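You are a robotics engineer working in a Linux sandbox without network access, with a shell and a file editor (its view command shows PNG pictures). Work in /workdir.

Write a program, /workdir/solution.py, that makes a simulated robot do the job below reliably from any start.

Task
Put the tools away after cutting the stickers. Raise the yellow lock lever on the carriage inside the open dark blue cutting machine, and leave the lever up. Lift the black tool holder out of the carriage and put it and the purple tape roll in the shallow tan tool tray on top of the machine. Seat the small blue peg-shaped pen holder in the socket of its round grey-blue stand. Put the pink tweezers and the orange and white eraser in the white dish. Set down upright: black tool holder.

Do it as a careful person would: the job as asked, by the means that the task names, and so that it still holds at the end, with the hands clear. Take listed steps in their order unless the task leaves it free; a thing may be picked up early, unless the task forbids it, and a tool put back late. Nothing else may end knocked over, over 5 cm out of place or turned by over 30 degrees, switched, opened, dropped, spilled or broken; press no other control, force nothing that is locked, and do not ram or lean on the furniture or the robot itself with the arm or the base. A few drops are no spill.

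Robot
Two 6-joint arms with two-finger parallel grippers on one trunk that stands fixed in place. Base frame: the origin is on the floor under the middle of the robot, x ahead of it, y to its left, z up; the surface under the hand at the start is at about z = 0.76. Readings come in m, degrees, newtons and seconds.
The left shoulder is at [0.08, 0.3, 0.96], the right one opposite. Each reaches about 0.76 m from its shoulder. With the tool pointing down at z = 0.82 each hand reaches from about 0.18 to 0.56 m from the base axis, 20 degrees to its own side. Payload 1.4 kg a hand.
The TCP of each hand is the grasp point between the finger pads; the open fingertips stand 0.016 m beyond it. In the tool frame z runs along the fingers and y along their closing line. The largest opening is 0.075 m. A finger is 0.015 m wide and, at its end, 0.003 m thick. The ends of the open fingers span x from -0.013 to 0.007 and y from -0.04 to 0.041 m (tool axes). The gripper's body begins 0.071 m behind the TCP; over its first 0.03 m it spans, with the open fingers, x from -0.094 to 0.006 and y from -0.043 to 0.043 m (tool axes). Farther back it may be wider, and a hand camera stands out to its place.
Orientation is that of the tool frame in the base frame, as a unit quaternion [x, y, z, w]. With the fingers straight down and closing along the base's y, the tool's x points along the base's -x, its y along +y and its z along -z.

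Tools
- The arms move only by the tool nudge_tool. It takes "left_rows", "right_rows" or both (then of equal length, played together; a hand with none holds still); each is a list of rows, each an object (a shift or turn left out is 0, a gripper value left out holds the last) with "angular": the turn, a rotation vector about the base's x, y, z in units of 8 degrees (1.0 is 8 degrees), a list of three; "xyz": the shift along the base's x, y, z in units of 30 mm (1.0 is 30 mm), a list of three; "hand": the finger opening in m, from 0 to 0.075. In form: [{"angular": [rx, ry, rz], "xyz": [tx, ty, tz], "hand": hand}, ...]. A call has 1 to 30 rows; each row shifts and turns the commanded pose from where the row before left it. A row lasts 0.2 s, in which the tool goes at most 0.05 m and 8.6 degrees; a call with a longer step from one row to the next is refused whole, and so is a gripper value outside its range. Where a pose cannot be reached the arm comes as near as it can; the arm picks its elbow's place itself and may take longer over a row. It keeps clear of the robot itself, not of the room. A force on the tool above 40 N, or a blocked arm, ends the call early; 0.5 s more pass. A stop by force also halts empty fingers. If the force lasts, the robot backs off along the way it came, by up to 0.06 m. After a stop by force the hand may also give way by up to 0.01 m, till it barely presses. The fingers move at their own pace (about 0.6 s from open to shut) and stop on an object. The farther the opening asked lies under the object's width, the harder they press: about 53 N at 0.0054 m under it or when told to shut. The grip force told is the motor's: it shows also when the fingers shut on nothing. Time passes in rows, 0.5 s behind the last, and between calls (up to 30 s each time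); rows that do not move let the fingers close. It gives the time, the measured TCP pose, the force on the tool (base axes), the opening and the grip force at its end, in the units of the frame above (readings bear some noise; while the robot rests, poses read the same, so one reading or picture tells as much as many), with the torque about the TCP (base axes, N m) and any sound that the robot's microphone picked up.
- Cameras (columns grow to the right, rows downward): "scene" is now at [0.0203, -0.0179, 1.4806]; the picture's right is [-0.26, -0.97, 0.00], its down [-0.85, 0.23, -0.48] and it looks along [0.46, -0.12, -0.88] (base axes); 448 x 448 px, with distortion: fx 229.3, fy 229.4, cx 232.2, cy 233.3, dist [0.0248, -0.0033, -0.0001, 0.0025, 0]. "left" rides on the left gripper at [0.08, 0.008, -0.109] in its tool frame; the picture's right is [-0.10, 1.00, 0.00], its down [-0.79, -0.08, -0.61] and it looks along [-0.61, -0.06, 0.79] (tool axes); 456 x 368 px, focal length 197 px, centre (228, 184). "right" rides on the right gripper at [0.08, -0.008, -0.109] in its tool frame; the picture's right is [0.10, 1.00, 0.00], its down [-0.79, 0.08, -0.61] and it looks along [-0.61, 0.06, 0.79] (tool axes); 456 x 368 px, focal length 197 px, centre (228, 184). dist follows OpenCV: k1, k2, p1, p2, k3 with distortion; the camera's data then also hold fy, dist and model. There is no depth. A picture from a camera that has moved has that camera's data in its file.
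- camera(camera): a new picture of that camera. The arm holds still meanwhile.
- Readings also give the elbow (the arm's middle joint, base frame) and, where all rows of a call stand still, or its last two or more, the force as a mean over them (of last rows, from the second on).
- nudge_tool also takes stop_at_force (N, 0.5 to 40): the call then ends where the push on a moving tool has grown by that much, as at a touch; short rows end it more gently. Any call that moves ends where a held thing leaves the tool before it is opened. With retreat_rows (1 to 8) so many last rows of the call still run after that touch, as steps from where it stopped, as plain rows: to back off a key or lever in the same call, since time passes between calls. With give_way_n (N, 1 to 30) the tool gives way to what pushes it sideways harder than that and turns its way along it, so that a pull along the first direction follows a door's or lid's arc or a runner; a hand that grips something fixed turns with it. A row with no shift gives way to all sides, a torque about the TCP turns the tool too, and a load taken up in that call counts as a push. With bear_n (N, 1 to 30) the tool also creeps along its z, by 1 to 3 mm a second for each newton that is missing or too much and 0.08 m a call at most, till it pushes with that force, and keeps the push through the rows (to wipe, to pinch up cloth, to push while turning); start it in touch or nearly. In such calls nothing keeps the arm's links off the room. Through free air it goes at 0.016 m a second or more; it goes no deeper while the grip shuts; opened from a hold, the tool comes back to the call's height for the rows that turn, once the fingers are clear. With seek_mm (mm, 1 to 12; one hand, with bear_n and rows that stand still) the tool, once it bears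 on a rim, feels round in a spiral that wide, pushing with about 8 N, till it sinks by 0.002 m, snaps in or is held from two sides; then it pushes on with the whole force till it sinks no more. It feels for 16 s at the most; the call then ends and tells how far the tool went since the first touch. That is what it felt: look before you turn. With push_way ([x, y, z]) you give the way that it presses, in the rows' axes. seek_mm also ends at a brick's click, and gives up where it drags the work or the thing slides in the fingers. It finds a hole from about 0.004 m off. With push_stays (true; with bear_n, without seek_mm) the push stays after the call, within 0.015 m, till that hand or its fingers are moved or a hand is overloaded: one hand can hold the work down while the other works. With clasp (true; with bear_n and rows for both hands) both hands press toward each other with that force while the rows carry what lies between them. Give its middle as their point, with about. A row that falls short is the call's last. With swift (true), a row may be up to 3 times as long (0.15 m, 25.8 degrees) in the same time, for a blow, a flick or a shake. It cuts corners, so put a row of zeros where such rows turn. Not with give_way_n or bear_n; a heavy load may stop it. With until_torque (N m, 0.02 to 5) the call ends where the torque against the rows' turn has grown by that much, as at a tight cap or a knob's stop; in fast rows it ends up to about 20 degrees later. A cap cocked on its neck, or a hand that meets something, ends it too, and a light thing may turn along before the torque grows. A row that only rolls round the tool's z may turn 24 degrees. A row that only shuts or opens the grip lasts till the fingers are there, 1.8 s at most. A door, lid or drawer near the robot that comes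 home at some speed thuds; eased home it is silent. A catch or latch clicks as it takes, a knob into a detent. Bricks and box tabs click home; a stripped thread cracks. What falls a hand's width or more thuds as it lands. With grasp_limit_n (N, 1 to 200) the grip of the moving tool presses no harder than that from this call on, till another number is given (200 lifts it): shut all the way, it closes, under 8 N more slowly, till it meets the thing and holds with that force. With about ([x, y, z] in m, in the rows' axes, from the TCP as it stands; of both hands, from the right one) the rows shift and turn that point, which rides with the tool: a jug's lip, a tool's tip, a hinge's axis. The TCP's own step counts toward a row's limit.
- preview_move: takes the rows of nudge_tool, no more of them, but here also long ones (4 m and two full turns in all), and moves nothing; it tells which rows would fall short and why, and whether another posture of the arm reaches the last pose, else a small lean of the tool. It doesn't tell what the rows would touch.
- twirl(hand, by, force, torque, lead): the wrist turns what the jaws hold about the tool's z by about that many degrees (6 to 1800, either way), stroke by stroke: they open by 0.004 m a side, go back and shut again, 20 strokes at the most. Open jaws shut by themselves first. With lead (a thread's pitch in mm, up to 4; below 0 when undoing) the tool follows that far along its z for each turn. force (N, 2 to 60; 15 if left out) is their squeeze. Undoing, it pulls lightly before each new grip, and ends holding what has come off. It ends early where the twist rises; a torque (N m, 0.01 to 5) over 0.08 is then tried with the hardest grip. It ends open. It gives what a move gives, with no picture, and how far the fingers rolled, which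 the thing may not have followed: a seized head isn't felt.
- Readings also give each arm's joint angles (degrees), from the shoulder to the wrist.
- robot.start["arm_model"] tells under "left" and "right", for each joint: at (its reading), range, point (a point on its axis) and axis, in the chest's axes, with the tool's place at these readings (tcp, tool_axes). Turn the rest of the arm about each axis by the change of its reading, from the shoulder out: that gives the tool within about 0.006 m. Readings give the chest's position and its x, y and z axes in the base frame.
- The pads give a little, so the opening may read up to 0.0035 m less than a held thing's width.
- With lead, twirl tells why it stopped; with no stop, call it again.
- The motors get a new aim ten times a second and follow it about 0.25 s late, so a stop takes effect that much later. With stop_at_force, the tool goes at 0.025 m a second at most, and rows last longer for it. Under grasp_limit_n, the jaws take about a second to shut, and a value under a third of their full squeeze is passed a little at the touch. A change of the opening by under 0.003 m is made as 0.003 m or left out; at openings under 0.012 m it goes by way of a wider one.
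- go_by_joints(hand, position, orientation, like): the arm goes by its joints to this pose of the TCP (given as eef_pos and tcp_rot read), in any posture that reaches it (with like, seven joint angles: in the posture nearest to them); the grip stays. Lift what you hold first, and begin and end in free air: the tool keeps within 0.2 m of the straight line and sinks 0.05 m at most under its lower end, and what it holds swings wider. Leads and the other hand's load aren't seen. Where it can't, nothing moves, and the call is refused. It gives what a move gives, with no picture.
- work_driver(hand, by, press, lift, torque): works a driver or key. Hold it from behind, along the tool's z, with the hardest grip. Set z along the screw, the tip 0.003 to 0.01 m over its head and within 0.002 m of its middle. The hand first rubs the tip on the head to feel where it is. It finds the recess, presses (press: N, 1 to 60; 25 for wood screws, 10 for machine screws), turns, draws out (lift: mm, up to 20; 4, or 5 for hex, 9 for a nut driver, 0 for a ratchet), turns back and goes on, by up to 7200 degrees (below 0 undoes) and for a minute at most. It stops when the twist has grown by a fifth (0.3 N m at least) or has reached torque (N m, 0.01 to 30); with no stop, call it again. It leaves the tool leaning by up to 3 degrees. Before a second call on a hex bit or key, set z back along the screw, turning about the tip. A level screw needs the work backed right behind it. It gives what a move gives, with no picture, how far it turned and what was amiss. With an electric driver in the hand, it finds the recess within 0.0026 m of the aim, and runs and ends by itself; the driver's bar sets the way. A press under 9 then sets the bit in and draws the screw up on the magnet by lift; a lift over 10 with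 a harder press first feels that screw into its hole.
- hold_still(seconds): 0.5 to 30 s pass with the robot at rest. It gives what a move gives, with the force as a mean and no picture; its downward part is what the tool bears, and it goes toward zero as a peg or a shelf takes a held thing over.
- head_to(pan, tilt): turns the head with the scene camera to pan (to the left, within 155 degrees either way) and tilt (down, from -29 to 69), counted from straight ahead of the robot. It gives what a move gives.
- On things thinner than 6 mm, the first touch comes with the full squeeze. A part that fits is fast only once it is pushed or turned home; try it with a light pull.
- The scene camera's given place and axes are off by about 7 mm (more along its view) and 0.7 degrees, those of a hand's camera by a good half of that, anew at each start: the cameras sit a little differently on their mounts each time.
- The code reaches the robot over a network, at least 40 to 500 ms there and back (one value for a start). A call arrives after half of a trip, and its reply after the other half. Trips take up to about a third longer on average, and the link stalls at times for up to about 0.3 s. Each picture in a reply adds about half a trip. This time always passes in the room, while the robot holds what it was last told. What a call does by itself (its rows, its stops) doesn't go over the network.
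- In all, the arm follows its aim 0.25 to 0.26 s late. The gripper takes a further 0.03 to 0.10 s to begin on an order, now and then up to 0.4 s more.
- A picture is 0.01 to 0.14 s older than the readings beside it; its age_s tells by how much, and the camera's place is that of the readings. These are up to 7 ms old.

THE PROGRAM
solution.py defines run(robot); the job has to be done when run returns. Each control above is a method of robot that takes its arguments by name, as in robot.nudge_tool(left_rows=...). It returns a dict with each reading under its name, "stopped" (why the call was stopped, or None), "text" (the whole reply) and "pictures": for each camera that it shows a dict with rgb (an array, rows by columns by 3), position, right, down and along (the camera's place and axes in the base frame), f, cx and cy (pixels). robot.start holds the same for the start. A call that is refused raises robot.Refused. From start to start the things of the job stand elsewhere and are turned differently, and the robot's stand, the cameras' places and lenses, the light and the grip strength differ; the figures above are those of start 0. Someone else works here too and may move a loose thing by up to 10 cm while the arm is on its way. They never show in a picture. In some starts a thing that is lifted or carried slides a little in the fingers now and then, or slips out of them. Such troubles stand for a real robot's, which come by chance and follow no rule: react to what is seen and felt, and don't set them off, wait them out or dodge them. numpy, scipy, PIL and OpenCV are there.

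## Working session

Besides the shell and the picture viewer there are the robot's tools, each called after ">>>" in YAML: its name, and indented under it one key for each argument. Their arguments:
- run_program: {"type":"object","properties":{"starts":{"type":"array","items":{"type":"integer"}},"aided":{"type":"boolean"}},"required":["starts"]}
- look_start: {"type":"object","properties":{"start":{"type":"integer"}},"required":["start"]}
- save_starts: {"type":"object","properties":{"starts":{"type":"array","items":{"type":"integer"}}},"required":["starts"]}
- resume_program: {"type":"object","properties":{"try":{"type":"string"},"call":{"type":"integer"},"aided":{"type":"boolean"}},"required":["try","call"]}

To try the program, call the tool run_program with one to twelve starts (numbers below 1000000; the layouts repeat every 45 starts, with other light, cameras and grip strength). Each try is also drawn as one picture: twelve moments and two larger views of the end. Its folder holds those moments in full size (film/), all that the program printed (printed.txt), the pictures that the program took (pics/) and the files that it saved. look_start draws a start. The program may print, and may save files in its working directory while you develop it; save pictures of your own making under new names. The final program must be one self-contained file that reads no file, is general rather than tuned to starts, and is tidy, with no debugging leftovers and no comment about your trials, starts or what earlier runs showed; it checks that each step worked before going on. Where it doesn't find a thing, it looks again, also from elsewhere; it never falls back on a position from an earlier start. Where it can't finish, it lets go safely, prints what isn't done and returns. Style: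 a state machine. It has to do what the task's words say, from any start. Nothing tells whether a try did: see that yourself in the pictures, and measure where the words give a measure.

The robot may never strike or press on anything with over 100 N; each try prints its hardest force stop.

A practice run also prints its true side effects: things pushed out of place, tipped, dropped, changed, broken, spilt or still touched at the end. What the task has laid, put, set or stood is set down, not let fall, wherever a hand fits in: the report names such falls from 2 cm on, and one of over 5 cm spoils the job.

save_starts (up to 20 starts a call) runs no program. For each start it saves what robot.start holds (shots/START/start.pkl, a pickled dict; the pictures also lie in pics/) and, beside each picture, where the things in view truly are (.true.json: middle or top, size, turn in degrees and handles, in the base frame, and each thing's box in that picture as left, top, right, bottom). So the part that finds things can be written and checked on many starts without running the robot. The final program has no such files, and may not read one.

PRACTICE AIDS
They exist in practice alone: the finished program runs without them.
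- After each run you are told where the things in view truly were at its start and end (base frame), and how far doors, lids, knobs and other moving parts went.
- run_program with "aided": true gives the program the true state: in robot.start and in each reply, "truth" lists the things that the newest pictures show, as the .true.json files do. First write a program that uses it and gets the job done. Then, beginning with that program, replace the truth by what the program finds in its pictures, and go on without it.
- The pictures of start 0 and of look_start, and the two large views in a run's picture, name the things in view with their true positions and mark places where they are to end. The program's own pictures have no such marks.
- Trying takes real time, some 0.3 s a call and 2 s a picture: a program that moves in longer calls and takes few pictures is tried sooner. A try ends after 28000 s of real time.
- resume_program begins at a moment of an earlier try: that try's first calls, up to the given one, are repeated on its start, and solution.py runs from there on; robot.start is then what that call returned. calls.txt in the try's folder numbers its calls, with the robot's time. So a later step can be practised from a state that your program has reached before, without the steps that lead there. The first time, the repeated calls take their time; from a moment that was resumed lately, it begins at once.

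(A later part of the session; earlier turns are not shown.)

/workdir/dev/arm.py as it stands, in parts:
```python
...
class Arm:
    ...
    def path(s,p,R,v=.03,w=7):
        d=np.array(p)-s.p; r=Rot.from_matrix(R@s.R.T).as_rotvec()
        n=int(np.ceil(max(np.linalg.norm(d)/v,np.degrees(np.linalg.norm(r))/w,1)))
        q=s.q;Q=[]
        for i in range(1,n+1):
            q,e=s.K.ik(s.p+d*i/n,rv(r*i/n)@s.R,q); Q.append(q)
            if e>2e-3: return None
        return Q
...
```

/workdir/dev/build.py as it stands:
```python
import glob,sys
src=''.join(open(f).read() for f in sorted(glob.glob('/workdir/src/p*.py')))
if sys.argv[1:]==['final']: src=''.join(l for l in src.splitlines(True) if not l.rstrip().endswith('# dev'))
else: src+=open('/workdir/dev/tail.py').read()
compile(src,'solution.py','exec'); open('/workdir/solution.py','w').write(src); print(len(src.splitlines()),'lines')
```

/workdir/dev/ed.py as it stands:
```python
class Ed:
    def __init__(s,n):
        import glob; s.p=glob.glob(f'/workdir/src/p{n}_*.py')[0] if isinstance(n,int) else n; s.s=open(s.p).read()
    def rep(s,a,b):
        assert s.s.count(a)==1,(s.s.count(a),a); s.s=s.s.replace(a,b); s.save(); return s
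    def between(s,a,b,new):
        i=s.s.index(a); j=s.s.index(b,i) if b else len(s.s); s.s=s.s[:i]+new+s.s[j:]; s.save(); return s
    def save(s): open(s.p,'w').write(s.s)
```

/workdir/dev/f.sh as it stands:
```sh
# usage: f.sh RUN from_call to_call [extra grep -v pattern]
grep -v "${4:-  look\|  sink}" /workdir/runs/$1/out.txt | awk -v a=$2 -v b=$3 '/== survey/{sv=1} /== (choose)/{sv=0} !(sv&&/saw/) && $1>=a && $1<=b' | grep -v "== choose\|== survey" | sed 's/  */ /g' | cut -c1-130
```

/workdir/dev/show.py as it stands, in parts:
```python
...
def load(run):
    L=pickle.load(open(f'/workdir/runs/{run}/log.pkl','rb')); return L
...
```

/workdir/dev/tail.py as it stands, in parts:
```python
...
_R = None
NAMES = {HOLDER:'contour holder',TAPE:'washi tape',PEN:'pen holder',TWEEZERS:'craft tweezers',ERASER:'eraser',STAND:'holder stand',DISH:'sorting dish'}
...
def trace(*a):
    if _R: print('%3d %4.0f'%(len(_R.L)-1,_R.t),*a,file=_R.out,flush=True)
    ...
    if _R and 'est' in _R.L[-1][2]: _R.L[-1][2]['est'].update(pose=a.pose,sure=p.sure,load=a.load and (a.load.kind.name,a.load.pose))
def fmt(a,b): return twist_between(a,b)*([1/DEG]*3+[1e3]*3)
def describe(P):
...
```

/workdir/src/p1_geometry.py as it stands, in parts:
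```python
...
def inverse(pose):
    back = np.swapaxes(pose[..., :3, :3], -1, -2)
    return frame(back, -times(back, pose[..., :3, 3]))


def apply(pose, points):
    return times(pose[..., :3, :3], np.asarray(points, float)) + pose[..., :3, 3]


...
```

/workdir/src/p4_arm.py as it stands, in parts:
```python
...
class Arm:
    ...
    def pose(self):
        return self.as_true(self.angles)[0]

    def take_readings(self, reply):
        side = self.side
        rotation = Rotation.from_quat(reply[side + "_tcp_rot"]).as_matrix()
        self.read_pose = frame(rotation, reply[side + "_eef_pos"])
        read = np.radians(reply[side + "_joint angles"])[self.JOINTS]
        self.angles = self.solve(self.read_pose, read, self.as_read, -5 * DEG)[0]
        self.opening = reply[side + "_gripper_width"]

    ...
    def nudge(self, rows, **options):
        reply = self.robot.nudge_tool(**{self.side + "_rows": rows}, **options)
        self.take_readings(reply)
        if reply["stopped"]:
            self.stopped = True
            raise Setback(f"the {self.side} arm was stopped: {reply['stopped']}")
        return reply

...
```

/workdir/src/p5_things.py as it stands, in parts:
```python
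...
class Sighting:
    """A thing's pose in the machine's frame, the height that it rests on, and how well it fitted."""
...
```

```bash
        for self.chore in (LEVER, *CHORES):
            locked = self.chore is HOLDER and LEVER not in self.done
            if self.chore not in self.done and self.tries[self.chore] < MOST_TRIES and not locked:
                return self.unlock if self.chore is LEVER else self.approach
        return None

    def unlock(self):
        """Swings the lock lever open with the tips of the shut fingers."""
        arm, rotation = plan_poke(self.arms, LEVER_APPROACH[0], LEVER_SWEEP[-1], self.obstacles())

        def tip_at(*points):
            return frame(rotation, np.squeeze(points) + [0, self.carriage, 0] - rotation @ [0, 0, 0.016])

        self.use(arm, SLEEVE)
        self.travel(tip_at(LEVER_VIEW + [-0.025, 0, 0.03]))
        arm.look()
        arm.fingers(0, 20)
        arm.glide(tip_at(LEVER_VIEW))
        for _ in range(3):
            angle = lever_angle(self.find_carriage(), self.carriage)
            trace("lever angle", angle)  # dev
            if angle is None:
                raise Setback("the lock lever can't be seen")
            if angle >= LEVER_OPEN - 10:
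                self.done.add(LEVER)
                return self.choose
            for point in LEVER_APPROACH:
                arm.glide(tip_at(point), speed=0.025)
                self.find_carriage()
                arm.settle(tip_at(point))
            arm.glide(*tip_at(*LEVER_SWEEP), speed=0.015, learn=False)
            arm.glide(*tip_at(LEVER_RETREAT, LEVER_VIEW), speed=0.04)
        raise Setback("the lock lever did not open")

    def hunt(self):
        """Looks for a missing thing with the hands' cameras, first where it last was."""
        kind = CONTAINERS[self.chore] if self.chore in self.things else self.chore
        places = LOOKOUTS
        if kind in self.last_places:
            last = self.last_places[kind]
            places = [last] + sorted(LOOKOUTS, key=lambda place: apart(place, last))
        for place in places:
            self.use(self.nearest_arm(place))
            for picture in self.views(place, 1):
                if kind in CHORES and self.is_placed(kind, picture):
                    self.done.add(kind)
                    return self.survey
                if self.notice(kind, picture):
                    return self.approach
        if kind is HOLDER:
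            self.things[HOLDER] = self.holder_in_sleeve()
        self.tries[self.chore] += 2
        raise Setback(f"the {kind.name} can't be found")

    def approach(self):
        """Brings the open hand over the thing, following it if it has been moved."""
        kind = self.chore
        if kind not in self.things or CONTAINERS.get(kind, kind) not in self.things:
            return self.hunt
        planned = self.things[kind]
        self.plan = self.direct_plan()
        if not planned.in_sleeve:
            self.use(self.plan.arm if self.plan else self.nearest_arm(planned.middle))
            self.find(kind, self.views(planned.middle, 2))
        for _ in range(4):
            if self.plan is None or self.has_moved(planned, 0.015):
                planned = self.things[kind]
                self.plan = self.direct_plan() or self.plan_by_stages()
            trace("plan", self.plan.arm.side, describe(self.grasp_pose()))  # dev
            self.use(self.plan.arm, planned.middle)
            if planned.in_sleeve:
                return self.extract
            self.travel(raised(self.arm, self.grasp_pose(), 0.06))
            self.arm.fingers(self.plan.load.grip.opening)
            self.find(kind, [self.arm.look()])
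            if not self.has_moved(planned, 0.015):
                return self.grasp
        raise Setback(f"the {kind.name} does not keep still")

    def extract(self):
        """Takes the holder by its head and draws it out of the sleeve."""
        arm, before = self.arm, np.array([-0.02, 0, 0.006])
        self.travel(moved(self.grasp_pose(), [-0.045, 0, 0.02]))
        arm.fingers(self.plan.load.grip.opening)
        self.find_carriage()
        arm.glide(moved(self.grasp_pose(), before), speed=0.03)
        self.find_carriage()
        arm.settle(moved(self.grasp_pose(), before))
        arm.glide(moved(self.grasp_pose(), 2 * MM * UP), speed=0.02)
        arm.look()
        arm.settle(self.grasp_pose(), 0.8 * MM)
        self.close_on_thing()
        start = arm.pose
        arm.glide(moved(start, SLEEVE_EXIT[0]), speed=0.015, learn=False)
        trace("  lifted", fmt(start, arm.pose))  # dev
        if arm.pose[2, 3] - start[2, 3] < 0.008:
            arm.glide(start, speed=0.02, learn=False)
            self.let_go()
            self.done.discard(LEVER)
            raise Setback("the holder does not come out")
        arm.glide(*moved(start, SLEEVE_EXIT[1:]), speed=0.02, learn=False)
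        return self.carry

    def grasp(self):
        """Sinks round the thing after a last look, shuts the fingers and lifts it."""
        arm, kind, planned = self.arm, self.chore, self.things[self.chore]
        arm.glide(raised(arm, self.grasp_pose(), 0.022), speed=0.05)
        picture = arm.look()
        if self.notice(kind, picture) and kind in (TWEEZERS, ERASER):
            self.things[kind] = self.things[kind].abreast_of(planned, picture)
        if self.has_moved(planned, 0.01):
            raise Setback(f"the {kind.name} has been moved")
        arm.settle(raised(arm, self.grasp_pose(), 0.022), 1.5 * MM)
        if kind in (HOLDER, PEN):
            arm.glide(self.grasp_pose(), speed=0.025)
            arm.settle(self.grasp_pose())
        else:
            arm.glide(moved(self.grasp_pose(), 6 * MM * UP), speed=0.025)
            arm.settle(moved(self.grasp_pose(), 6 * MM * UP), 1.5 * MM)
            arm.touch_down(self.grasp_pose(), 0.011)
            arm.relax()
        self.close_on_thing()
        arm.glide(raised(arm, arm.pose, 0.045), speed=0.04, learn=False)
        return self.carry

    def carry(self):
        """Brings the thing over its place, following the stand or the dish if that has been moved."""
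        kind, container = self.chore, CONTAINERS.get(self.chore)
        for _ in range(4):
            if container and container not in self.things or not self.hover(goals(kind, self.things)):
                return self.put_aside
            if not container:
                self.arm.look()
                return self.set_down
            planned = self.things[container]
            picture = self.find(container, self.glances(planned.middle))
            if container is DISH:
                self.things[DISH] = self.things[DISH].abreast_of(planned, picture)
            if not self.has_moved(planned, 0.015):
                self.release = moved(self.release, self.things[container].middle - planned.middle)
                self.travel(raised(self.arm, self.release, 0.045))
                return self.seat if container is STAND else self.set_down
        raise Setback(f"the {container.name} does not keep still")

    def seat(self):
        """Centres the stand with the pen holder's nib, and sinks the barrel into the socket."""
        arm, planned = self.arm, self.things[STAND]
        arm.glide(moved(self.release, 0.032 * UP), speed=0.04)
        self.notice(STAND, arm.look())
        if self.has_moved(planned, 0.008):
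            raise Setback("the stand has been moved")
        aim_at = moved(self.release, self.things[STAND].middle - planned.middle)
        inward = unit((arm.shoulder - aim_at[:3, 3]) * [1, 1, 0]) * MM
        for length, angle in ((0, 0), (5, 0), (5, 180), (5, 90), (5, -90), (9, 0), (9, 180)):
            self.release = moved(aim_at, length * yawed(angle) @ inward)
            arm.settle(moved(self.release, 0.032 * UP))
            if arm.sink(moved(self.release, 0.019 * UP), 4 * MM):
                break
        else:
            raise Setback("the nib misses the socket")
        for bias in (0.6, 1.4, 0, 2, 1):
            arm.glide(moved(self.release, STIRRING[-1]), speed=0.02, learn=False)
            arm.follow(arm.reach(moved(self.release, STIRRING)), learn=False)
            arm.settle(moved(self.release, 0.0195 * UP + bias * inward), 0.6 * MM)
            if arm.sink(moved(self.release, 0.009 * UP + bias * inward), 4.5 * MM):
                self.lay_down(0.002)
                return self.check
        raise Setback("the pen holder does not enter the socket")

    def set_down(self):
        self.descend()
        return self.check

    def put_aside(self):
        """Puts the thing on a free place, to take it anew or with the other hand."""
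        self.tries[self.chore] += 1
        if not self.hover(self.spare_places()):
            raise Setback(f"there is no free place for the {self.chore.name}")
        self.arm.look()
        self.descend()
        return self.survey

    def check(self):
        """Looks whether the thing is where it belongs, and whether its neighbour still is."""
        kind = self.chore
        doubtful = [other for other in self.done & set(CHORES) if CHORES[other] == CHORES[kind]] + [kind]
        self.done.add(kind)
        for picture in self.views(self.things[kind].middle, 3):
            doubtful = [other for other in doubtful if not self.is_placed(other, picture)]
            trace("doubtful", [other.name for other in doubtful])  # dev
            if not doubtful:
                break
            self.done -= {other for other in doubtful if CONTAINERS.get(other) is DISH and self.notice(other, picture)}
        for other in doubtful:
            if CONTAINERS.get(other) is not DISH:
                self.done.discard(other)
                self.lose(other)
        if not self.done.issuperset(doubtful):
            raise Setback(f"not all is in {CHORES[kind]}")
        return self.survey

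    def recover(self):
        """Gets the hand back into free air, and goes on with what it holds or looks anew."""
        arm, kind = self.arm, self.chore
        if arm is None:
            return self.survey
        arm.reset_command()
        if arm.holds():
            if self.room() < 0.02:
                arm.glide(raised(arm, arm.pose, 0.025), speed=0.03, learn=False)
            return self.carry if self.tries[kind] % 3 and self.tries[kind] < MOST_TRIES else self.put_aside
        if arm.load:
            place, arm.load = (arm.pose @ arm.load.pose)[:3, 3], None
            if not (kind is HOLDER and apart(place, self.holder_in_sleeve().middle) < 0.005):
                self.lose(kind, place * [1, 1, 0] + TABLE * UP)
        if self.room() < 0.03:
            arm.glide(withdrawn(arm.pose, 0.035), speed=0.03, learn=False)
        return self.survey

    def give_up(self):
        """Sets what is still held down on whatever lies below it."""
        with suppress(Setback, self.robot.Refused):
            if self.arm and self.arm.holds():
                self.arm.reset_command()
                self.arm.touch_down(self.arm.pose, 0.3)
                self.let_go()
            for arm in self.arms:
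                self.park(arm)

    # seeing

    def place_head_camera(self, picture):
        """Gives the head camera's picture its pose in the machine's frame; tells if that worked."""
        if not self.located:
            base = find_machine(picture)
            if base is None:
                return False
            for arm in self.arms:
                arm.base = base
            x, y, _ = apply(inverse(base), [-0.15, 0, 0])
            self.direction, self.located = np.arctan2(y, x) / DEG, True
        match = search(MACHINE, picture, self.arms[0].base @ picture.pose, doubt_of(0.7, 8), SLEEVE)
        picture.pose = match.camera
        return match.score > 0.5

    def views(self, point, count):
        """Up to so many pictures of the point and the machine from well above, each from another side."""
        arm = self.arm
        poses, costs = viewpoints(arm, point, self.obstacles())
        for _ in range(count + 3):
            if not count or costs.min() == np.inf:
                return
            best = poses[costs.argmin()]
            self.travel(best)
            if not arm.load and arm.opening < 0.04:
                arm.fingers(0.075)
            picture = arm.look()
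            costs += 5 * alike(poses, best)
            if arm.oriented:
                count -= 1
                yield picture

    def glances(self, point):
        """Pictures of a point under the hand, stepping aside in case the load hides it."""
        arm, hovering = self.arm, self.arm.pose
        yield arm.look()
        self.travel(moved(hovering, 0.05 * unit(np.cross(hovering[:3, 1], UP)) + 0.02 * UP))
        yield arm.look()
        yield from self.views(point, 2)

    def notice(self, kind, picture):
        """Takes the likeliest sighting of the thing in the picture as its place; tells if there is one."""
        known = self.things.get(kind)
        expected = known.middle if known else self.last_places.get(kind)
        others = [thing for thing in self.things.values()
                  if kind not in (thing.kind, CONTAINERS.get(thing.kind))]

        def merit(sighting):
            if any(apart(sighting.middle, other.middle) < 0.02 and other.score > sighting.score for other in others):
                return 0
            if expected is None:
                return sighting.score - 0.3 * (sighting.middle[0] > -0.03 or sighting.floor != TABLE)
            return sighting.score - 2 * max(apart(sighting.middle, expected) - 0.12, 0)

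        if CONTAINERS.get(kind) is DISH and DISH in self.things:
            picture = picture.without([apply(self.things[DISH].pose, DISH.points)])
        best = max(sightings(kind, picture), key=merit, default=None)
        if best is None or merit(best) < (0.5 if known else kind.least):
            trace("  not seen", kind.name, best and "%.2f %s" % (best.score, best.middle * 1e3))  # dev
            return False
        if known and kind in (TWEEZERS, ERASER) and best.score < known.score:
            if best.pose[:3, 0] @ known.pose[:3, 0] < -0.9:
                best = Sighting(kind, best.pose @ frame(yawed(180)), best.floor, known.score)
        self.things[kind] = best
        trace_thing(self, best)  # dev
        return True

    def find(self, kind, pictures):
        """The first of the pictures that shows the thing; if none does, the thing is missing."""
        for picture in pictures:
            if self.notice(kind, picture):
                return picture
        self.lose(kind)
        raise Setback(f"the {kind.name} is not where it was")

    def lose(self, kind, place=None):
        known = self.things.pop(kind)
        self.last_places[kind] = known.middle if place is None else place

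    def has_moved(self, earlier, tolerance):
        now = self.things[earlier.kind]
        turned = np.linalg.norm(twist_between(earlier.pose, now.pose)[:3])
        return apart(now.middle, earlier.middle) > tolerance or turned > 12 * DEG

    def holder_in_sleeve(self):
        return Sighting(HOLDER, frame(origin=SLEEVE + [0, self.carriage, 0]), SLEEVE[2], 1)

    def find_carriage(self):
        """A close picture of the carriage, from which its place along the rail is measured."""
        picture = self.arm.look()
        camera = moved(picture.pose, [0, -self.carriage, 0])
        match = search(CARRIAGE, picture, camera, doubt_of(0, (0, 5, 1)), SLEEVE)
        if match.score > 0.45:
            self.carriage -= match.twist[4]
        trace("  carriage %.2f %d %.1f" % (match.score, match.count, self.carriage * 1e3))  # dev
        if HOLDER in self.things and self.things[HOLDER].in_sleeve:
            self.things[HOLDER] = self.holder_in_sleeve()
        return picture

    def is_placed(self, kind, picture):
        """Whether the picture shows the thing where it belongs."""
        if kind is HOLDER:
            place = self.things[kind].middle if kind in self.things else self.last_places[kind]
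            return in_tray(place) and stands_in_tray(picture, place)
        if kind is TAPE:
            return any(in_tray(seen.middle) and seen.score > 0.5 for seen in sightings(kind, picture, level(TRAY_FLOOR)))
        container = CONTAINERS[kind]
        if container not in self.things:
            return False
        if container is DISH:
            return seen_in_dish(kind, picture, self.things[DISH])
        self.notice(STAND, picture)
        return any(apart(seen.middle, self.things[STAND].middle) < 0.007 and seen.upright
                   for seen in sightings(kind, picture, level(TABLE + 4 * MM)))

    # planning

    def obstacles(self, at_goal=False):
        """All that the hand must keep clear of, apart from the thing that it is to handle."""
        left_out = [self.chore] + [TWEEZERS] * (at_goal and self.chore is ERASER and TWEEZERS in self.done)
        return (FURNITURE + [block(*extent, self.arms[0].base) for extent in ROBOT_STAND]
                + [row for kind, thing in self.things.items() if kind not in left_out for row in prisms(thing)])

    def nearest_arm(self, place):
        return min(self.arms, key=lambda arm: apart(arm.shoulder, place))

    def spare_places(self):
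        goal = self.things.get(CONTAINERS.get(self.chore))
        return spare_places(self.chore, self.things, self.nearest_arm(goal.middle if goal else LOOKOUTS[-1]))

    def direct_plan(self):
        return plan_grasp(self.arms, self.things[self.chore], goals(self.chore, self.things),
                          self.obstacles(), self.obstacles(True), self.failures[self.chore])

    def plan_by_stages(self):
        plan = plan_grasp(self.arms, self.things[self.chore], self.spare_places(),
                          self.obstacles(), self.obstacles(), self.failures[self.chore])
        if plan is None:
            raise Setback(f"there is no way to take the {self.chore.name}")
        return plan

    def grasp_pose(self):
        return self.things[self.chore].pose @ self.plan.tool

    def surroundings(self, arm):
        """The spheres that cover the hand and its load, and all that they can run into."""
        spheres, obstacles = hand_spheres(arm, arm.opening), self.obstacles()
        if arm.load:
            return np.r_[spheres, arm.load.spheres()], obstacles
        return spheres, obstacles + (prisms(self.things[self.chore]) if self.chore in self.things else [])

    def room(self):
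        return gaps(self.arm.pose, *self.surroundings(self.arm)).min()

    # moving

    def use(self, arm, place=None):
        """Changes over to this arm; given a place, makes sure that it has its bearings near there."""
        if self.arm and self.arm is not arm:
            self.park(self.arm)
        self.arm = arm
        if place is not None and not arm.oriented and not list(self.views(place, 1)):
            raise Setback(f"the {arm.side} hand's camera doesn't find the machine")

    def travel(self, pose):
        arm = self.arm
        if np.linalg.norm(twist_between(arm.pose, pose)) < 0.02:
            return
        arm.swing(*plan_route(arm, arm.reach(pose, arm.facing(pose)), *self.surroundings(arm)))
        trace("  travelled", describe(pose), pose[:3, 3] * 1e3, fmt(pose, arm.pose))  # dev

    def park(self, arm):
        """Takes the arm aside, out of the head camera's view of the work."""
        heading = arm.sign * (65 + max(0, arm.sign * self.direction))
        place = apply(arm.chest, arm.hubs[0]) * [1, 1, 0] + yawed(heading) @ [0.29, 0, 1.0]
        pose = frame(aim(heading, 10), place)
        angles = arm.solve(pose, arm.facing(arm.base @ pose), arm.as_read)[0]
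        if abs(angles - arm.angles).max() > 15 * DEG:
            arm.swing(*(plan_route(arm, angles, *self.surroundings(arm)) if self.located else [angles]))

    def hover(self, targets):
        """Takes the load over the best of the targets; tells if there is one within reach."""
        self.check_grip()
        self.release = plan_release(self.arm, self.arm.load, targets, self.obstacles(True))[1]
        if self.release is not None:
            self.travel(raised(self.arm, self.release, 0.045))
            self.check_grip()
        return self.release is not None

    def close_on_thing(self):
        arm, load = self.arm, self.plan.load
        trace("  closing", fmt(self.grasp_pose(), arm.pose))  # dev
        arm.fingers(0, load.grip.force)
        trace("  closed %.1f" % (arm.opening * 1e3), fmt(self.grasp_pose(), arm.pose))  # dev
        if not load.grip.fits(arm.opening):
            self.failures[self.chore].append(arm.pose)
            arm.fingers(load.grip.opening)
            if self.things[self.chore].in_sleeve:
                self.lose(HOLDER)
            raise Setback(f"the fingers did not get the {self.chore.name}")
        arm.load = load

    def check_grip(self):
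        if not self.arm.holds():
            raise Setback(f"the {self.chore.name} is no longer in the fingers")

    def descend(self):
        """Sinks from hovering and sets the load down."""
        arm, near = self.arm, moved(self.release, 0.008 * UP)
        arm.glide(near, speed=0.04)
        if self.chore in (HOLDER, PEN):
            arm.look()
        arm.settle(near, 1.2 * MM)
        self.lay_down(0.008)

    def lay_down(self, beyond):
        """Sinks until the load is borne, and lets go of it."""
        arm = self.arm
        self.check_grip()
        arm.touch_down(self.release, beyond)
        pose = self.release @ arm.load.pose
        self.things[self.chore] = Sighting(self.chore, pose, apply(pose, self.chore.points)[:, 2].min(), 0.5)
        self.let_go()

    def let_go(self):
        """Opens the fingers without a jerk and draws them away."""
        arm, grip = self.arm, self.arm.load.grip
        arm.relax()
        arm.load = None
        arm.fingers(min(grip.width + (0.022 if self.chore in (HOLDER, PEN) else 0.008), 0.075))
        arm.glide(withdrawn(arm.pose, 0.02), speed=0.03, learn=False)
        arm.glide(withdrawn(arm.pose, 0.03), speed=0.06)


def run(robot):
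    Job(robot).run()
EOF
python - <<'EOF'
import sys; sys.path.insert(0,'dev')
from ed import Ed
Ed(1).rep("from collections import Counter\n","from collections import Counter, defaultdict\nfrom contextlib import suppress\nfrom copy import copy\n")
Ed(2).rep('''

class Edges:''','''
    def without(self, parts):
        """A copy that is blind where convex parts lie."""
        rest = copy(self)
        rest.blind = self.blind | self.covered(parts, self.pose, 2)
        return rest


class Edges:''')
e=Ed(5)
e.rep('''whether the heading shows.
    """

    def __init__(self, name, colours, parts, trim=None, rests=((0, 0, False),)):
        self.name, self.colours, self.parts, self.trim, self.rests = name, colours, parts, trim, rests
''','''whether the heading shows.
    Least is the fit that a sighting needs where the thing isn't known to be.
    """

    def __init__(self, name, colours, parts, trim=None, rests=((0, 0, False),), least=0.65):
        self.name, self.colours, self.parts, self.trim, self.rests = name, colours, parts, trim, rests
        self.least = least
''')
e.rep("PEG_BARREL), PEG_RESTS)","PEG_BARREL), PEG_RESTS, 0.55)")
e.rep("                ((0, 0, True),))\nERASER","                ((0, 0, True),), 0.5)\nERASER")
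e.rep("              ((0, 0, True),))\n\n","              ((0, 0, True),), 0.5)\n\n")
e.between("def peg_match","def seen_in_dish",'''def in_tray(place):
    return (abs(place[:2] - [0.074, 0.1]) < [0.025, 0.095]).all()


def stands_in_tray(picture, place):
    """Whether the black holder's upright outline shows about at this place in the tray."""
    camera = moved(picture.pose, -np.r_[place[:2], TRAY_FLOOR])
    match = search(Outline(HOLDER.parts, (-0.5, 0, 0)), picture, camera, doubt_of(0, (4, 4, 1.5)), np.zeros(3))
    trace("  holder match %.2f" % match.score, match.count, match.twist[3:] * 1e3)  # dev
    return match.score > 0.5 and match.count > 10


''')
Ed(6).rep('''def plan_release(''','''def plan_poke(arms, first, last, obstacles):
    """The arm and the tool's axes that suit best for moving the shut fingertips between two points."""
    rotations = aim(*np.array(list(product(range(-45, -14, 5), range(49, 68, 3)))).T)
    starts, ends = (frame(rotations, point - rotations @ [0, 0, 0.016]) for point in (first, last))
    awkward = 6 * abs(twist_between(starts, frame(aim(-20, 55)))[:, :3]).sum(1)
    costs = [rate(arm, starts, 0, obstacles) + rate(arm, ends, 0, FURNITURE[:1]) + awkward for arm in arms]
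    side, number = np.unravel_index(np.argmin(costs), np.shape(costs))
    return arms[side], rotations[number]


def plan_release(''')
EOF
cat > dev/sim.py <<'EOF'
"""Kinematic dry run of the job with ideal sight. usage: sim.py mode starts...  (mode: 0 plain, 1 things moved, 2 dropped anywhere)"""
from t12 import *
import core,io,contextlib,copy as _c
G_=core.__dict__
def simulate(s,mode,verbose=False):
    rng=np.random.default_rng(s*7+mode); A,th=world(s%45); B=A[0].base; S=pickle.load(open(f'/workdir/shots/{s%45}/start.pkl','rb'))
    class R:
        class Refused(Exception): pass
        start=S
        def head_to(s,**k): pass
        def camera(s,**k): return dict(pictures=dict(scene=S['pictures']['scene']))
    for k,p in ((TAPE,(-.2,.35)),(PEN,(-.25,.25)),(TWEEZERS,(-.3,-.15)),(ERASER,(-.3,-.3)),(DISH,(-.18,-.38))): th.setdefault(k,Sighting(k,frame(origin=[*p,.76]),.76,1))
    def free(k,p,r): return -.36<p[0] and (p[0]<-.203-r or abs(p[1])>.267+r) and all(apart(p,o.middle)>r+(.065 if o.kind is DISH else .05) for o in th.values() if o.kind is not k)
    def shove(k,lie):
        for _ in range(200):
            p=th[k].middle+yawed(rng.uniform(0,360))@[rng.uniform(.03,.1),0,0]
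            if free(k,p,.065 if k in(DISH,TWEEZERS) else .035):
                P=frame(yawed(rng.uniform(0,360) if k in(TWEEZERS,ERASER) or lie else 0),[*p[:2],.76])
                th[k]=Sighting(k,P@frame(turn([0,73*DEG,0]),[-.024,0,.0043]) if lie else P,.76,1); return
    if mode:
        for k in (TAPE,PEN,TWEEZERS,ERASER,STAND,DISH): shove(k,k is PEN and (mode==2 or not th[k].upright))
    job=Job(R()); log=[]; worst={}
    G_['trace']=lambda *a: log.append(' '.join(map(str,a)))
    G_['lever_angle']=lambda p,c: 75 if any('sweep' in l for l in log) else 0
    def setup(arm):
        true=rng.normal(size=21)*np.sqrt(np.diag(arm.doubt))*np.r_[np.ones(12),.3,.3,.5,np.zeros(6)]
        def follow(path,learn=True):
            if job.chore is LEVER and not learn: log.append('sweep')
            if job.located:
                keep=arm.errors; arm.errors=true; P=arm.as_true(np.array(path))[0]; arm.errors=keep
                obs=FURNITURE+[block(*b,B) for b in ROBOT_STAND]+[p for o in th.values() if o.kind is not job.chore and not(o.kind is TWEEZERS and job.chore is ERASER) for p in prisms(o)]
                g=gaps(P,hand_spheres(arm,arm.opening),obs); key=[l for l in log if l.startswith('==')][-1]
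                worst[key]=min(worst.get(key,1),g[:,8:].min()+.009*('grasp' in key or 'down' in key or 'aside' in key))
            arm.angles=arm.command=np.array(path)[-1]
        def look():
            arm.errors=true+rng.normal(size=21)*np.r_[np.full(6,.1*DEG),np.zeros(15)]; arm.oriented=True; return types.SimpleNamespace(pose=arm.pose@arm.mount,hand=True)
        def fingers(o,f=0):
            arm.opening=job.plan.load.grip.width if o==0 and job.chore is not LEVER else o
        arm.follow,arm.look,arm.fingers,arm.relax,arm.calibrate_camera=follow,look,fingers,lambda:0,lambda:True
    for a in job.arms: setup(a)
    def place(p):
        for a in job.arms: a.base=B
        x,y,_=apply(inverse(B),[-.15,0,0]); job.direction,job.located=np.arctan2(y,x)/DEG,True; return True
    def notice(k,p): job.things[k]=th[k]; return True
    lay=job.lay_down; dropped=[]
    def lay_down(b):
        lay(b); th[job.chore]=job.things[job.chore]; log.append('laid %s %s z%.0f'%(job.chore.name[:4],desc(job.release),th[job.chore].middle[2]*1e3))
    hover=job.hover
    def hover2(t):
        if mode==2 and job.chore is HOLDER and not dropped:
            dropped.append(1); job.arm.opening=0; p=[(-.04,rng.uniform(-.03,.05),.792),(rng.uniform(-.18,-.09),rng.uniform(-.1,.2),COVER_TOP),(.074,rng.uniform(.03,.17),TRAY_FLOOR),(-.26,rng.uniform(-.1,0),.76)][s%4]
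            th[HOLDER]=Sighting(HOLDER,frame(yawed(rng.uniform(0,360)),p)@frame(turn([0,73*DEG,0]),[-.024,0,.0043]),p[2],1); log.append('laid DROP %s hd %.0f'%(np.round(np.array(p)*1e3),heading_of(th[HOLDER].pose)))
        return hover(t)
    job.place_head_camera,job.notice,job.lay_down,job.hover=place,notice,lay_down,hover2; job.find_carriage=lambda:job.arm.look()
    job.is_placed=lambda k,p: [l for l in log if l.startswith('==')][-1].startswith('== check')
    t0=time.time()
    with contextlib.redirect_stdout(io.StringIO()): job.run()
    if verbose: print('\n'.join(log))
    bad=Counter(l[8:] for l in log if l.startswith('SETBACK') and 'no longer' not in l)
    out=[l[5:] if l.startswith('laid') else l[5]+l[l.rindex(' '):] for l in log if l.startswith(('laid','plan'))]
    print(s,'OK' if len(job.done)==6 else 'FAIL','%.0fs'%(time.time()-t0),' '.join(out) if verbose or os.environ.get('V') else [o for o in out if 'DROP' in o] or '',dict(bad) or '',{k[3:]:round(v*1e3) for k,v in worst.items() if v<-.003} or '','aside %d'%sum('== put_aside' in l for l in log),'stretch %.0f'%max([0]+[max(map(float,l.split('[')[1].strip(']').split()[:3])) for l in log if 'stretch' in l]),flush=True)
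import os
for s in sys.argv[2:]: simulate(int(s.rstrip('v')),int(sys.argv[1]),s.endswith('v'))
EOF
export OMP_NUM_THREADS=1 OPENBLAS_NUM_THREADS=1; (V=1 timeout 280 python dev/sim.py 0 2 12 > /tmp/a.txt 2>&1 &  V=1 timeout 280 python dev/sim.py 0 25 26 > /tmp/b.txt 2>&1; wait); cat /tmp/a.txt /tmp/b.txt
```

```text
2 OK 14s l -30/62 blac -80/62 z911 l -118/44 tape -50/55 z898 l -114/33 pen  160/-40 z789 r -75/44 twee -40/68 z820 r -9/54/r-12 eras -42/64/r-11 z797   aside 0 stretch 0
12 OK 9s l -10/68 blac -10/68 z911 l -26/47 tape -10/73 z903 l -22/26 pen  -19/26 z789 r 103/29 twee 29/12 z795 r -47/23 eras 29/23/r11 z778   aside 0 stretch 0
25 OK 23s l -0/52 blac 19/52 z911 l -19/35 tape -10/40 z896 l -35/23 pen  0/23 z789 l -136/32 twee -50/48 z795 l -57/47 eras -60/46 z787   aside 0 stretch 0
26 OK 25s l -0/50 blac -69/50 z911 l -111/29 tape -50/35 z896 r 42/26 pen  -10/26 z789 r -0/47 twee -19/64 z812 r -28/41 eras -40/63 z810   aside 0 stretch 0
```

```bash
cd /workdir; python - <<'EOF'
import sys; sys.path.insert(0,'dev')
from ed import Ed
Ed(4).rep('''        self.take_readings(reply)
        if reply["stopped"]''','''        self.take_readings(reply)
        note_move(self)  # dev
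        if reply["stopped"]''')
Ed('dev/tail.py').rep("def fmt(a,b)",'''def note_move(a):
    if _R and a.load and NAMES[a.load.kind] in _R.fresh and _R.M is not None and 'centre' in _R.truth[NAMES[a.load.kind]]:
        t=_R.truth[NAMES[a.load.kind]]; P=a.pose@a.load.pose; e=np.r_[a.pose[:3,:3].T@(apply(inverse(_R.M),t['centre'])-Sighting(a.load.kind,P,0,0).middle)*1e3,t['tilt']-np.degrees(np.arccos(min(1,P[2,2])))]
        if abs(e-getattr(a.load,'was',0)).max()>4: trace('  SLIDE? tool xyz, tilt',e,'w %.1f'%(a.opening*1e3))
        a.load.was=e
def fmt(a,b)''')
EOF
python dev/build.py; export OMP_NUM_THREADS=1 OPENBLAS_NUM_THREADS=1; (python dev/sim.py 1 $(seq 0 44) > /tmp/sim1.txt 2>&1 &)
```

```text
1846 lines
```

>>> run_program:
  starts: [2,12,25,4]
  aided: true

```text
start 2: the program ran to its end; ended at 725 s after 347 calls; force stops 0; side effects: craft tweezers was let fall 2 cm into its place; picture: runs/015_start2/film.png
truly, at the start (base frame, m): washi tape middle [0.334, 0.262, 0.767], turned -43.0 degrees; plotter tool tray top [0.674, 0.179, 0.886], turned -45.0 degrees; holder lock lever middle [0.695, 0.052, 0.84], turned to 0.0 degrees (shut 0.0, open 75.0); contour holder middle [0.685, 0.063, 0.829], turned -45.0 degrees; pen holder middle [0.382, 0.112, 0.772], turned 51.0 degrees; holder stand top [0.453, -0.042, 0.764], turned -45.0 degrees; craft tweezers middle [0.605, -0.303, 0.761], turned -30.0 degrees; sorting dish middle [0.82, -0.322, 0.781], turned -129.0 degrees; data lead middle [0.401, 0.427, 0.763]; paper offcut middle [0.427, 0.428, 0.761], its own corners [[0.41, 0.451, 0.76], [0.414, 0.401, 0.76], [0.444, 0.404, 0.76], [0.439, 0.454, 0.76]], 100% lying open; data lead connector middle [0.278, 0.439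, 0.764], turned 162.0 degrees; steel ruler middle [0.468, 0.472, 0.766], turned -129.0 degrees; gift tag middle [0.464, 0.476, 0.761], its own corners [[0.431, 0.492, 0.76], [0.461, 0.44, 0.76], [0.496, 0.46, 0.76], [0.466, 0.512, 0.76]], 100% lying open; data lead connector middle [0.337, 0.491, 0.764], turned 179.0 degrees; tweezer leg middle [0.598, -0.299, 0.765], turned to -0.0 degrees (shut 0.0, open 3.0); holder stand middle [0.453, -0.042, 0.775], turned -45.0 degrees
truly, at the end (base frame, m): washi tape middle [0.712, 0.136, 0.893], turned 17.0 degrees; plotter tool tray top [0.674, 0.179, 0.886], turned -45.0 degrees; contour holder middle [0.631, 0.217, 0.911], turned -95.0 degrees; pen holder middle [0.453, -0.043, 0.789], turned -9.0 degrees; holder stand top [0.453, -0.043, 0.764], turned -44.0 degrees; sorting dish middle [0.82, -0.322, 0.781], turned -129.0 degrees; eraser middle [0.836, -0.334, 0.784], turned 29.0 degrees; blank card middle [0.141, 0.587, 0.761], its own corners [[0.034, 0.565, 0.76], [0.127, 0.479, 0.76], [0.249, 0.609, 0.76], [0.156, 0.695, 0.76]], 100% lying open; data lead connector middle [0.278, 0.439, 0.764], turned 162.0 degrees; chipboard plaque middle [0.279, 0.711, 0.761], turned -42.0 degrees; data lead connector middle [0.337, 0.491, 0.764], turned 179.0 degrees; data lead middle [0.401, 0.427, 0.763]; glue stick middle [0.346, 0.827, 0.808], turned -45.0 degrees; gift tag middle [0.464, 0.476, 0.761], its own corners [[0.431, 0.492, 0.76], [0.461, 0.44, 0.76], [0.496, 0.46, 0.76], [0.466, 0.512, 0.76]], 100% lying open; steel ruler middle [0.468, 0.472, 0.766], turned -129.0 degrees; rubber stamp middle [0.453, 0.75, 0.799], turned 35.0 degrees
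truly, parts that move: holder lock lever turns from 0 (shut) to 75 (open) degrees: 0 at the start, 0 to 75 on the way, 75 at the end; tweezer leg turns from 0 (shut) to 3 (open) degrees: -0 at the start, -0 to 2.6 on the way, -0 at the end; plotter front cover turns from 0 (shut) to 120 (open) degrees: 119.6 at the start, 119.6 to 119.6 on the way, 119.6 at the end; plotter carriage slides from -52 (shut) to 252 (open) mm: 90 at the start, 90 to 94.6 on the way, 94.5 at the end; plotter control panel turns from 12 (shut) to 62 (open) degrees: 12 at the start, 12 to 12 on the way, 12 at the end; notebook cover turns from 0 (shut) to 180 (open) degrees: -0 at the start, -0 to -0 on the way, -0 at the end; feed key slides from 0 (shut) to 2 (open) mm: -0 at the start, -0 to -0 on the way, -0 at the end; home key slides from 0 (shut) to 2 (open) mm: -0 at the start, -0 to -0 on the way, -0 at the end
Setback: the fingers did not get the pen holder
Setback: there is no way to take the pen holder
Setback: the eraser has been moved
Setback: the fingers did not get the eraser
Setback: the eraser has been moved
Setback: the fingers did not get the eraser
Setback: the eraser has been moved
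Setback: the fingers did not get the eraser
Setback: the eraser has been moved

start 12: the program ran to its end; ended at 1035 s after 456 calls; force stops 1, the hardest at 40 N; side effects: cut holder tipped; picture: runs/015_start12/film.png
truly, at the start (base frame, m): washi tape middle [0.553, 0.5, 0.767], turned -46.0 degrees; plotter tool tray top [0.803, 0.15, 0.886], turned -90.0 degrees; holder lock lever middle [0.728, 0.046, 0.84], turned to 0.0 degrees (shut 0.0, open 75.0); contour holder middle [0.729, 0.06, 0.829], turned -90.0 degrees; pen holder middle [0.416, 0.201, 0.785], turned -162.0 degrees; holder stand top [0.49, 0.15, 0.764], turned -90.0 degrees; craft tweezers middle [0.457, -0.084, 0.761], turned 103.0 degrees; sorting dish middle [0.49, -0.385, 0.781], turned 164.0 degrees; eraser middle [0.468, -0.243, 0.766], turned -47.0 degrees; holder stand middle [0.49, 0.15, 0.775], turned -90.0 degrees; tweezer leg middle [0.459, -0.092, 0.765], turned to -0.0 degrees (shut 0.0, open 3.0); plotter front cover middle [0.596, 0.05, 0.783], turned to 119.6 degrees (shut 0.0, open 120.0); notebook cover middle [0.762, -0.408, 0.772], turned to -0.0 degrees (shut 0.0, open 180.0); flowered notebook middle [0.762, -0.408, 0.765], turned -104.0 degrees; plotter carriage middle [0.751, 0.059, 0.837], slid to 0.09 (shut -0.052, open 0.252)
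truly, at the end (base frame, m): washi tape middle [0.791, 0.128, 0.893], turned -65.0 degrees; plotter tool tray top [0.803, 0.15, 0.886], turned -90.0 degrees; holder lock lever middle [0.737, 0.032, 0.84], turned to 71.7 degrees (shut 0.0, open 75.0); contour holder middle [0.572, 0.208, 0.808], turned -104.0 degrees; pen holder middle [0.49, 0.151, 0.789], turned -172.0 degrees; holder stand top [0.49, 0.151, 0.764], turned -88.0 degrees; craft tweezers middle [0.488, -0.413, 0.795], turned 39.0 degrees; sorting dish middle [0.49, -0.385, 0.781], turned 164.0 degrees; eraser middle [0.484, -0.375, 0.777], turned 29.0 degrees; tweezer leg middle [0.479, -0.415, 0.797], turned to -0.0 degrees (shut 0.0, open 3.0)
truly, parts that move: holder lock lever turns from 0 (shut) to 75 (open) degrees: 0 at the start, 0 to 71.7 on the way, 71.7 at the end; tweezer leg turns from 0 (shut) to 3 (open) degrees: -0 at the start, -0 to 0.1 on the way, -0 at the end; plotter front cover turns from 0 (shut) to 120 (open) degrees: 119.6 at the start, 119.6 to 119.6 on the way, 119.6 at the end; notebook cover turns from 0 (shut) to 180 (open) degrees: -0 at the start, -0 to -0 on the way, -0 at the end; plotter carriage slides from -52 (shut) to 252 (open) mm: 90 at the start, 90 to 92.6 on the way, 91 at the end; plotter control panel turns from 12 (shut) to 62 (open) degrees: 12 at the start, 12 to 12 on the way, 12 at the end; power key slides from 0 (shut) to 2 (open) mm: -0 at the start, -0 to -0 on the way, -0 at the end; feed key slides from 0 (shut) to 2 (open) mm: -0 at the start, -0 to -0 on the way, -0 at the end
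Setback: the left arm was stopped: stopped in row 20 (left hand): the force on the tool passed its limit at 40 N (the readings are from after the stop); the commanded pose is now the measured one
Setback: the lock lever did not open
Setback: there is no way to take the black tool holder
Setback: there is no way to take the black tool holder
Setback: there is no way to take the black tool holder
Setback: there is no way to take the black tool holder
Setback: the black tool holder is not where it was
Setback: the black tool holder is not where it was
Setback: there is no way to take the black tool holder
Setback: the fingers did not get the tape roll
Setback: the tape roll is no longer in the fingers
Setback: the fingers did not get the tape roll
Setback: the left arm was stopped: stopped in row 1 (left hand): the held thing left the tool; the commanded pose is now the measured one
Setback: the left arm was stopped: stopped in row 6 (left hand): the arm was blocked; the commanded pose is now the measured one
Setback: there is no way to take the tape roll
Setback: there is no way to take the tape roll
Not done: putting the black tool holder in the tray.
Not done: putting the tape roll in the tray.

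start 25: the program ran to its end; ended at 533 s after 268 calls; force stops 0; side effects: none; picture: runs/015_start25/film.png
truly, at the start (base frame, m): washi tape middle [0.117, 0.67, 0.767], turned -44.0 degrees; holder lock lever middle [0.553, 0.547, 0.84], turned to 0.0 degrees (shut 0.0, open 75.0); contour holder middle [0.544, 0.558, 0.829], turned -45.0 degrees; pen holder middle [0.193, 0.596, 0.785], turned 50.0 degrees; holder stand top [0.311, 0.453, 0.764], turned -45.0 degrees; craft tweezers middle [0.485, 0.152, 0.761], turned 89.0 degrees; sorting dish middle [0.69, 0.156, 0.781], turned -42.0 degrees; eraser middle [0.656, 0.008, 0.766], turned -102.0 degrees; plotter front cover middle [0.457, 0.457, 0.783], turned to 119.6 degrees (shut 0.0, open 120.0); holder stand middle [0.311, 0.453, 0.775], turned -45.0 degrees; tweezer leg middle [0.485, 0.145, 0.765], turned to -0.0 degrees (shut 0.0, open 3.0); plotter carriage middle [0.56, 0.573, 0.837], slid to 0.09 (shut -0.052, open 0.252); feed key middle [0.65, 0.511, 0.91], slid to -0.0 (shut 0.0, open 0.002); start key middle [0.68, 0.481, 0.91], slid to -0.0 (shut 0.0, open 0.002); home key middle [0.71, 0.452, 0.91], slid to -0.0 (shut 0.0, open 0.002); craft plotter middle [0.574, 0.574, 0.829], turned -45.0 degrees
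truly, at the end (base frame, m): washi tape middle [0.48, 0.705, 0.898], turned -21.0 degrees; plotter tool tray top [0.532, 0.674, 0.886], turned -45.0 degrees; contour holder middle [0.575, 0.631, 0.911], turned -82.0 degrees; pen holder middle [0.318, 0.458, 0.789], turned 51.0 degrees; holder stand top [0.317, 0.457, 0.764], turned -45.0 degrees; craft tweezers middle [0.707, 0.168, 0.792], turned -156.0 degrees; sorting dish middle [0.69, 0.156, 0.781], turned -41.0 degrees; eraser middle [0.697, 0.148, 0.776], turned -132.0 degrees; holder stand middle [0.317, 0.457, 0.775], turned -45.0 degrees
truly, parts that move: holder lock lever turns from 0 (shut) to 75 (open) degrees: 0 at the start, 0 to 75 on the way, 74.7 at the end; plotter front cover turns from 0 (shut) to 120 (open) degrees: 119.6 at the start, 119.6 to 119.6 on the way, 119.6 at the end; tweezer leg turns from 0 (shut) to 3 (open) degrees: -0 at the start, -0 to 1.3 on the way, -0 at the end; plotter carriage slides from -52 (shut) to 252 (open) mm: 90 at the start, 89.9 to 93.9 on the way, 93.9 at the end; feed key slides from 0 (shut) to 2 (open) mm: -0 at the start, -0 to -0 on the way, -0 at the end; start key slides from 0 (shut) to 2 (open) mm: -0 at the start, -0 to -0 on the way, -0 at the end; home key slides from 0 (shut) to 2 (open) mm: -0 at the start, -0 to -0 on the way, -0 at the end; plotter control panel turns from 12 (shut) to 62 (open) degrees: 12 at the start, 12 to 12 on the way, 12 at the end
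Setback: the pen holder has been moved
Setback: the fingers did not get the pen holder
Setback: the fingers did not get the pen holder

start 4: the program ran to its end; ended at 403 s after 203 calls; force stops 0; side effects: none; picture: runs/015_start4/film.png
truly, at the start (base frame, m): washi tape middle [0.422, 0.251, 0.767], turned -163.0 degrees; plotter tool tray top [0.703, 0.05, 0.886], turned -90.0 degrees; holder lock lever middle [0.628, -0.054, 0.84], turned to 0.0 degrees (shut 0.0, open 75.0); contour holder middle [0.629, -0.04, 0.829], turned -90.0 degrees; pen holder middle [0.292, 0.211, 0.785], turned -35.0 degrees; holder stand top [0.39, 0.05, 0.764], turned -90.0 degrees; craft tweezers middle [0.417, -0.292, 0.761], turned -9.0 degrees; sorting dish middle [0.455, -0.408, 0.781], turned 176.0 degrees; eraser middle [0.269, -0.457, 0.766], turned 80.0 degrees; tweezer leg middle [0.409, -0.291, 0.765], turned to -0.0 degrees (shut 0.0, open 3.0); holder stand middle [0.39, 0.05, 0.775], turned -90.0 degrees; plotter front cover middle [0.496, -0.05, 0.783], turned to 119.6 degrees (shut 0.0, open 120.0); feed key middle [0.671, -0.148, 0.91], slid to -0.0 (shut 0.0, open 0.002); data lead connector middle [0.607, 0.514, 0.764], turned 117.0 degrees; plotter control panel middle [0.703, -0.176, 0.911], turned to 12.0 degrees (shut 12.0, open 62.0); data lead middle [0.685, 0.419, 0.763]
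truly, at the end (base frame, m): washi tape middle [0.703, 0.02, 0.893], turned -143.0 degrees; plotter tool tray top [0.703, 0.05, 0.886], turned -90.0 degrees; holder lock lever middle [0.638, -0.069, 0.84], turned to 75.0 degrees (shut 0.0, open 75.0); contour holder middle [0.701, 0.108, 0.911], turned -89.0 degrees; pen holder middle [0.394, 0.05, 0.789], turned -4.0 degrees; holder stand top [0.394, 0.05, 0.764], turned -88.0 degrees; craft tweezers middle [0.445, -0.43, 0.795], turned 20.0 degrees; sorting dish middle [0.455, -0.408, 0.781], turned 176.0 degrees; eraser middle [0.445, -0.399, 0.778], turned -149.0 degrees; tweezer leg middle [0.436, -0.429, 0.797], turned to -0.0 degrees (shut 0.0, open 3.0)
truly, parts that move: holder lock lever turns from 0 (shut) to 75 (open) degrees: 0 at the start, 0 to 75 on the way, 75 at the end; tweezer leg turns from 0 (shut) to 3 (open) degrees: -0 at the start, -0 to 0.5 on the way, -0 at the end; plotter front cover turns from 0 (shut) to 120 (open) degrees: 119.6 at the start, 119.6 to 119.6 on the way, 119.6 at the end; feed key slides from 0 (shut) to 2 (open) mm: -0 at the start, -0 to -0 on the way, -0 at the end; plotter control panel turns from 12 (shut) to 62 (open) degrees: 12 at the start, 12 to 12 on the way, 12 at the end; notebook cover turns from 0 (shut) to 180 (open) degrees: -0 at the start, -0 to -0 on the way, -0 at the end; plotter carriage slides from -52 (shut) to 252 (open) mm: 90 at the start, 90 to 90.8 on the way, 90.8 at the end; home key slides from 0 (shut) to 2 (open) mm: -0 at the start, -0 to -0 on the way, -0 at the end
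```

```bash
cd /workdir; dev/f.sh 015_start12 10 100 "sink" | grep -v "== recover" | head -70; echo; grep -v "OK.*s    aside 0 stretch 0" /tmp/sim1.txt | cut -c1-200; wc -l /tmp/sim1.txt
```

```text
 10 27 == unlock lever
 12 38 travelled -15/46 [-183.5 59.2 1000. ] [-0.2 -0.4 0.1 3.2 0.1 3.1]
 13 38 look left True 0.98 194 [ 0. -5. 0.2 -5.3 -13.7 17.8]
 14 42 travelled -20/64 [-86.5 14.9 905. ] [-0.3 -0.3 -0. 1.4 -0.2 3.2]
 15 42 look left True 1.00 207 [-0. -0.3 -0.2 -2.3 -1.5 0.1]
 18 50 look left True 0.91 241 [-0. -0. -0.1 -0.6 -1.5 -0.5]
 18 50 carriage 0.69 33 0.3
 18 50 lever angle 0
 20 53 look left True 0.89 239 [-0.1 -0. -0. -0.6 -0.6 -0.2]
 20 53 carriage 0.56 22 0.3
 25 60 look left True 0.88 232 [ 0.1 -0.1 -0.2 -0.5 -0.7 -0. ]
 25 60 carriage 0.57 23 0.2
 28 65 stretch [1. 2.6 0. 0.3 0.1 0. ]
 29 70 SETBACK the left arm was stopped: stopped in row 20 (left hand): the force on the tool passed its limit at 40 N (the readin
 30 71 reset [ 0. 0.8 2.2 0.4 0.1 -0.1]
 35 86 == unlock lever
 37 96 travelled -20/67 [-86.8 15.2 904.3] [-0.2 0.1 -0. -1. -2.5 0. ]
 38 96 look left True 1.00 209 [-0.1 -0.1 0.2 1.6 2.1 0.5]
 41 100 look left True 0.91 243 [-0. 0. -0.3 -0.9 -2.5 0.1]
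 41 100 carriage 0.67 33 -2.1
 41 100 lever angle 45
 43 104 look left True 0.88 210 [-0. -0.1 -0.2 -0.1 -0.8 0.6]
 43 104 carriage 0.63 24 -2.1
 48 110 look left True 0.89 208 [-0.1 0. -0. -0. 0.1 -0.2]
 48 110 carriage 0.59 22 -1.8
 54 122 look left True 0.91 239 [ 0.1 0.1 -0.1 -0.2 -0.2 -0.4]
 54 122 carriage 0.63 27 -2.0
 54 122 lever angle 50
 56 126 look left True 0.87 207 [-0. -0. -0.1 -0.1 -0.7 0.3]
 56 126 carriage 0.56 22 -2.0
 61 132 look left True 0.89 210 [-0. 0. -0.1 -0.3 -0.4 -0.3]
 61 132 carriage 0.63 24 -2.0
 67 146 look left True 0.89 233 [ 0.5 1.2 0.1 -5. 1.7 -8.8]
 67 146 carriage 0.63 26 -2.4
 67 146 lever angle 45
 69 150 look left True 0.89 234 [-0.3 -0.7 -0.2 2.5 -1.2 5.5]
 69 150 carriage 0.65 28 -2.0
 74 157 look left True 0.89 208 [-0.1 0. -0. 0.2 -0.2 -0.1]
 74 157 carriage 0.62 24 -1.6
 79 170 SETBACK the lock lever did not open
 84 184 == unlock lever
 86 194 travelled -20/67 [-86.8 13.4 904.3] [ 0.1 0.4 0. -1.9 -0.3 -2.2]
 87 194 look left True 1.00 213 [-0. -0.1 0.3 1.8 2. 0.7]
 90 198 look left True 0.90 239 [ 0. -0. -0.2 -0.9 -2.2 0.5]
 90 198 carriage 0.68 34 -2.3
 90 198 lever angle 75
 90 198 == approach black tool holder
 90 198 plan left -20/64
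 90 198 == extract black tool holder
 91 201 travelled -20/64 [-53.9 11. 870.3] [-0.2 -0.5 0. 0.8 -0.7 1.2]
 93 203 look left True 0.89 228 [-0. -0. 0. 0.1 0.1 0.2]
 93 203 carriage 0.60 28 -2.2
 95 206 look left True 0.89 226 [-0. -0. 0. -0.6 -0.6 0.3]
 95 206 carriage 0.65 28 -1.9
100 213 look left True 0.87 187 [ 0. 0.1 -0. -2.6 -0.7 -0.1]

2 FAIL 12s  {'there is no way to take the eraser': 8}  aside 0 stretch 0
26 FAIL 17s  {'there is no way to take the eraser': 8}  aside 0 stretch 0
34 OK 11s   {'approach tweezers': -6} aside 0 stretch 0
45 /tmp/sim1.txt
```

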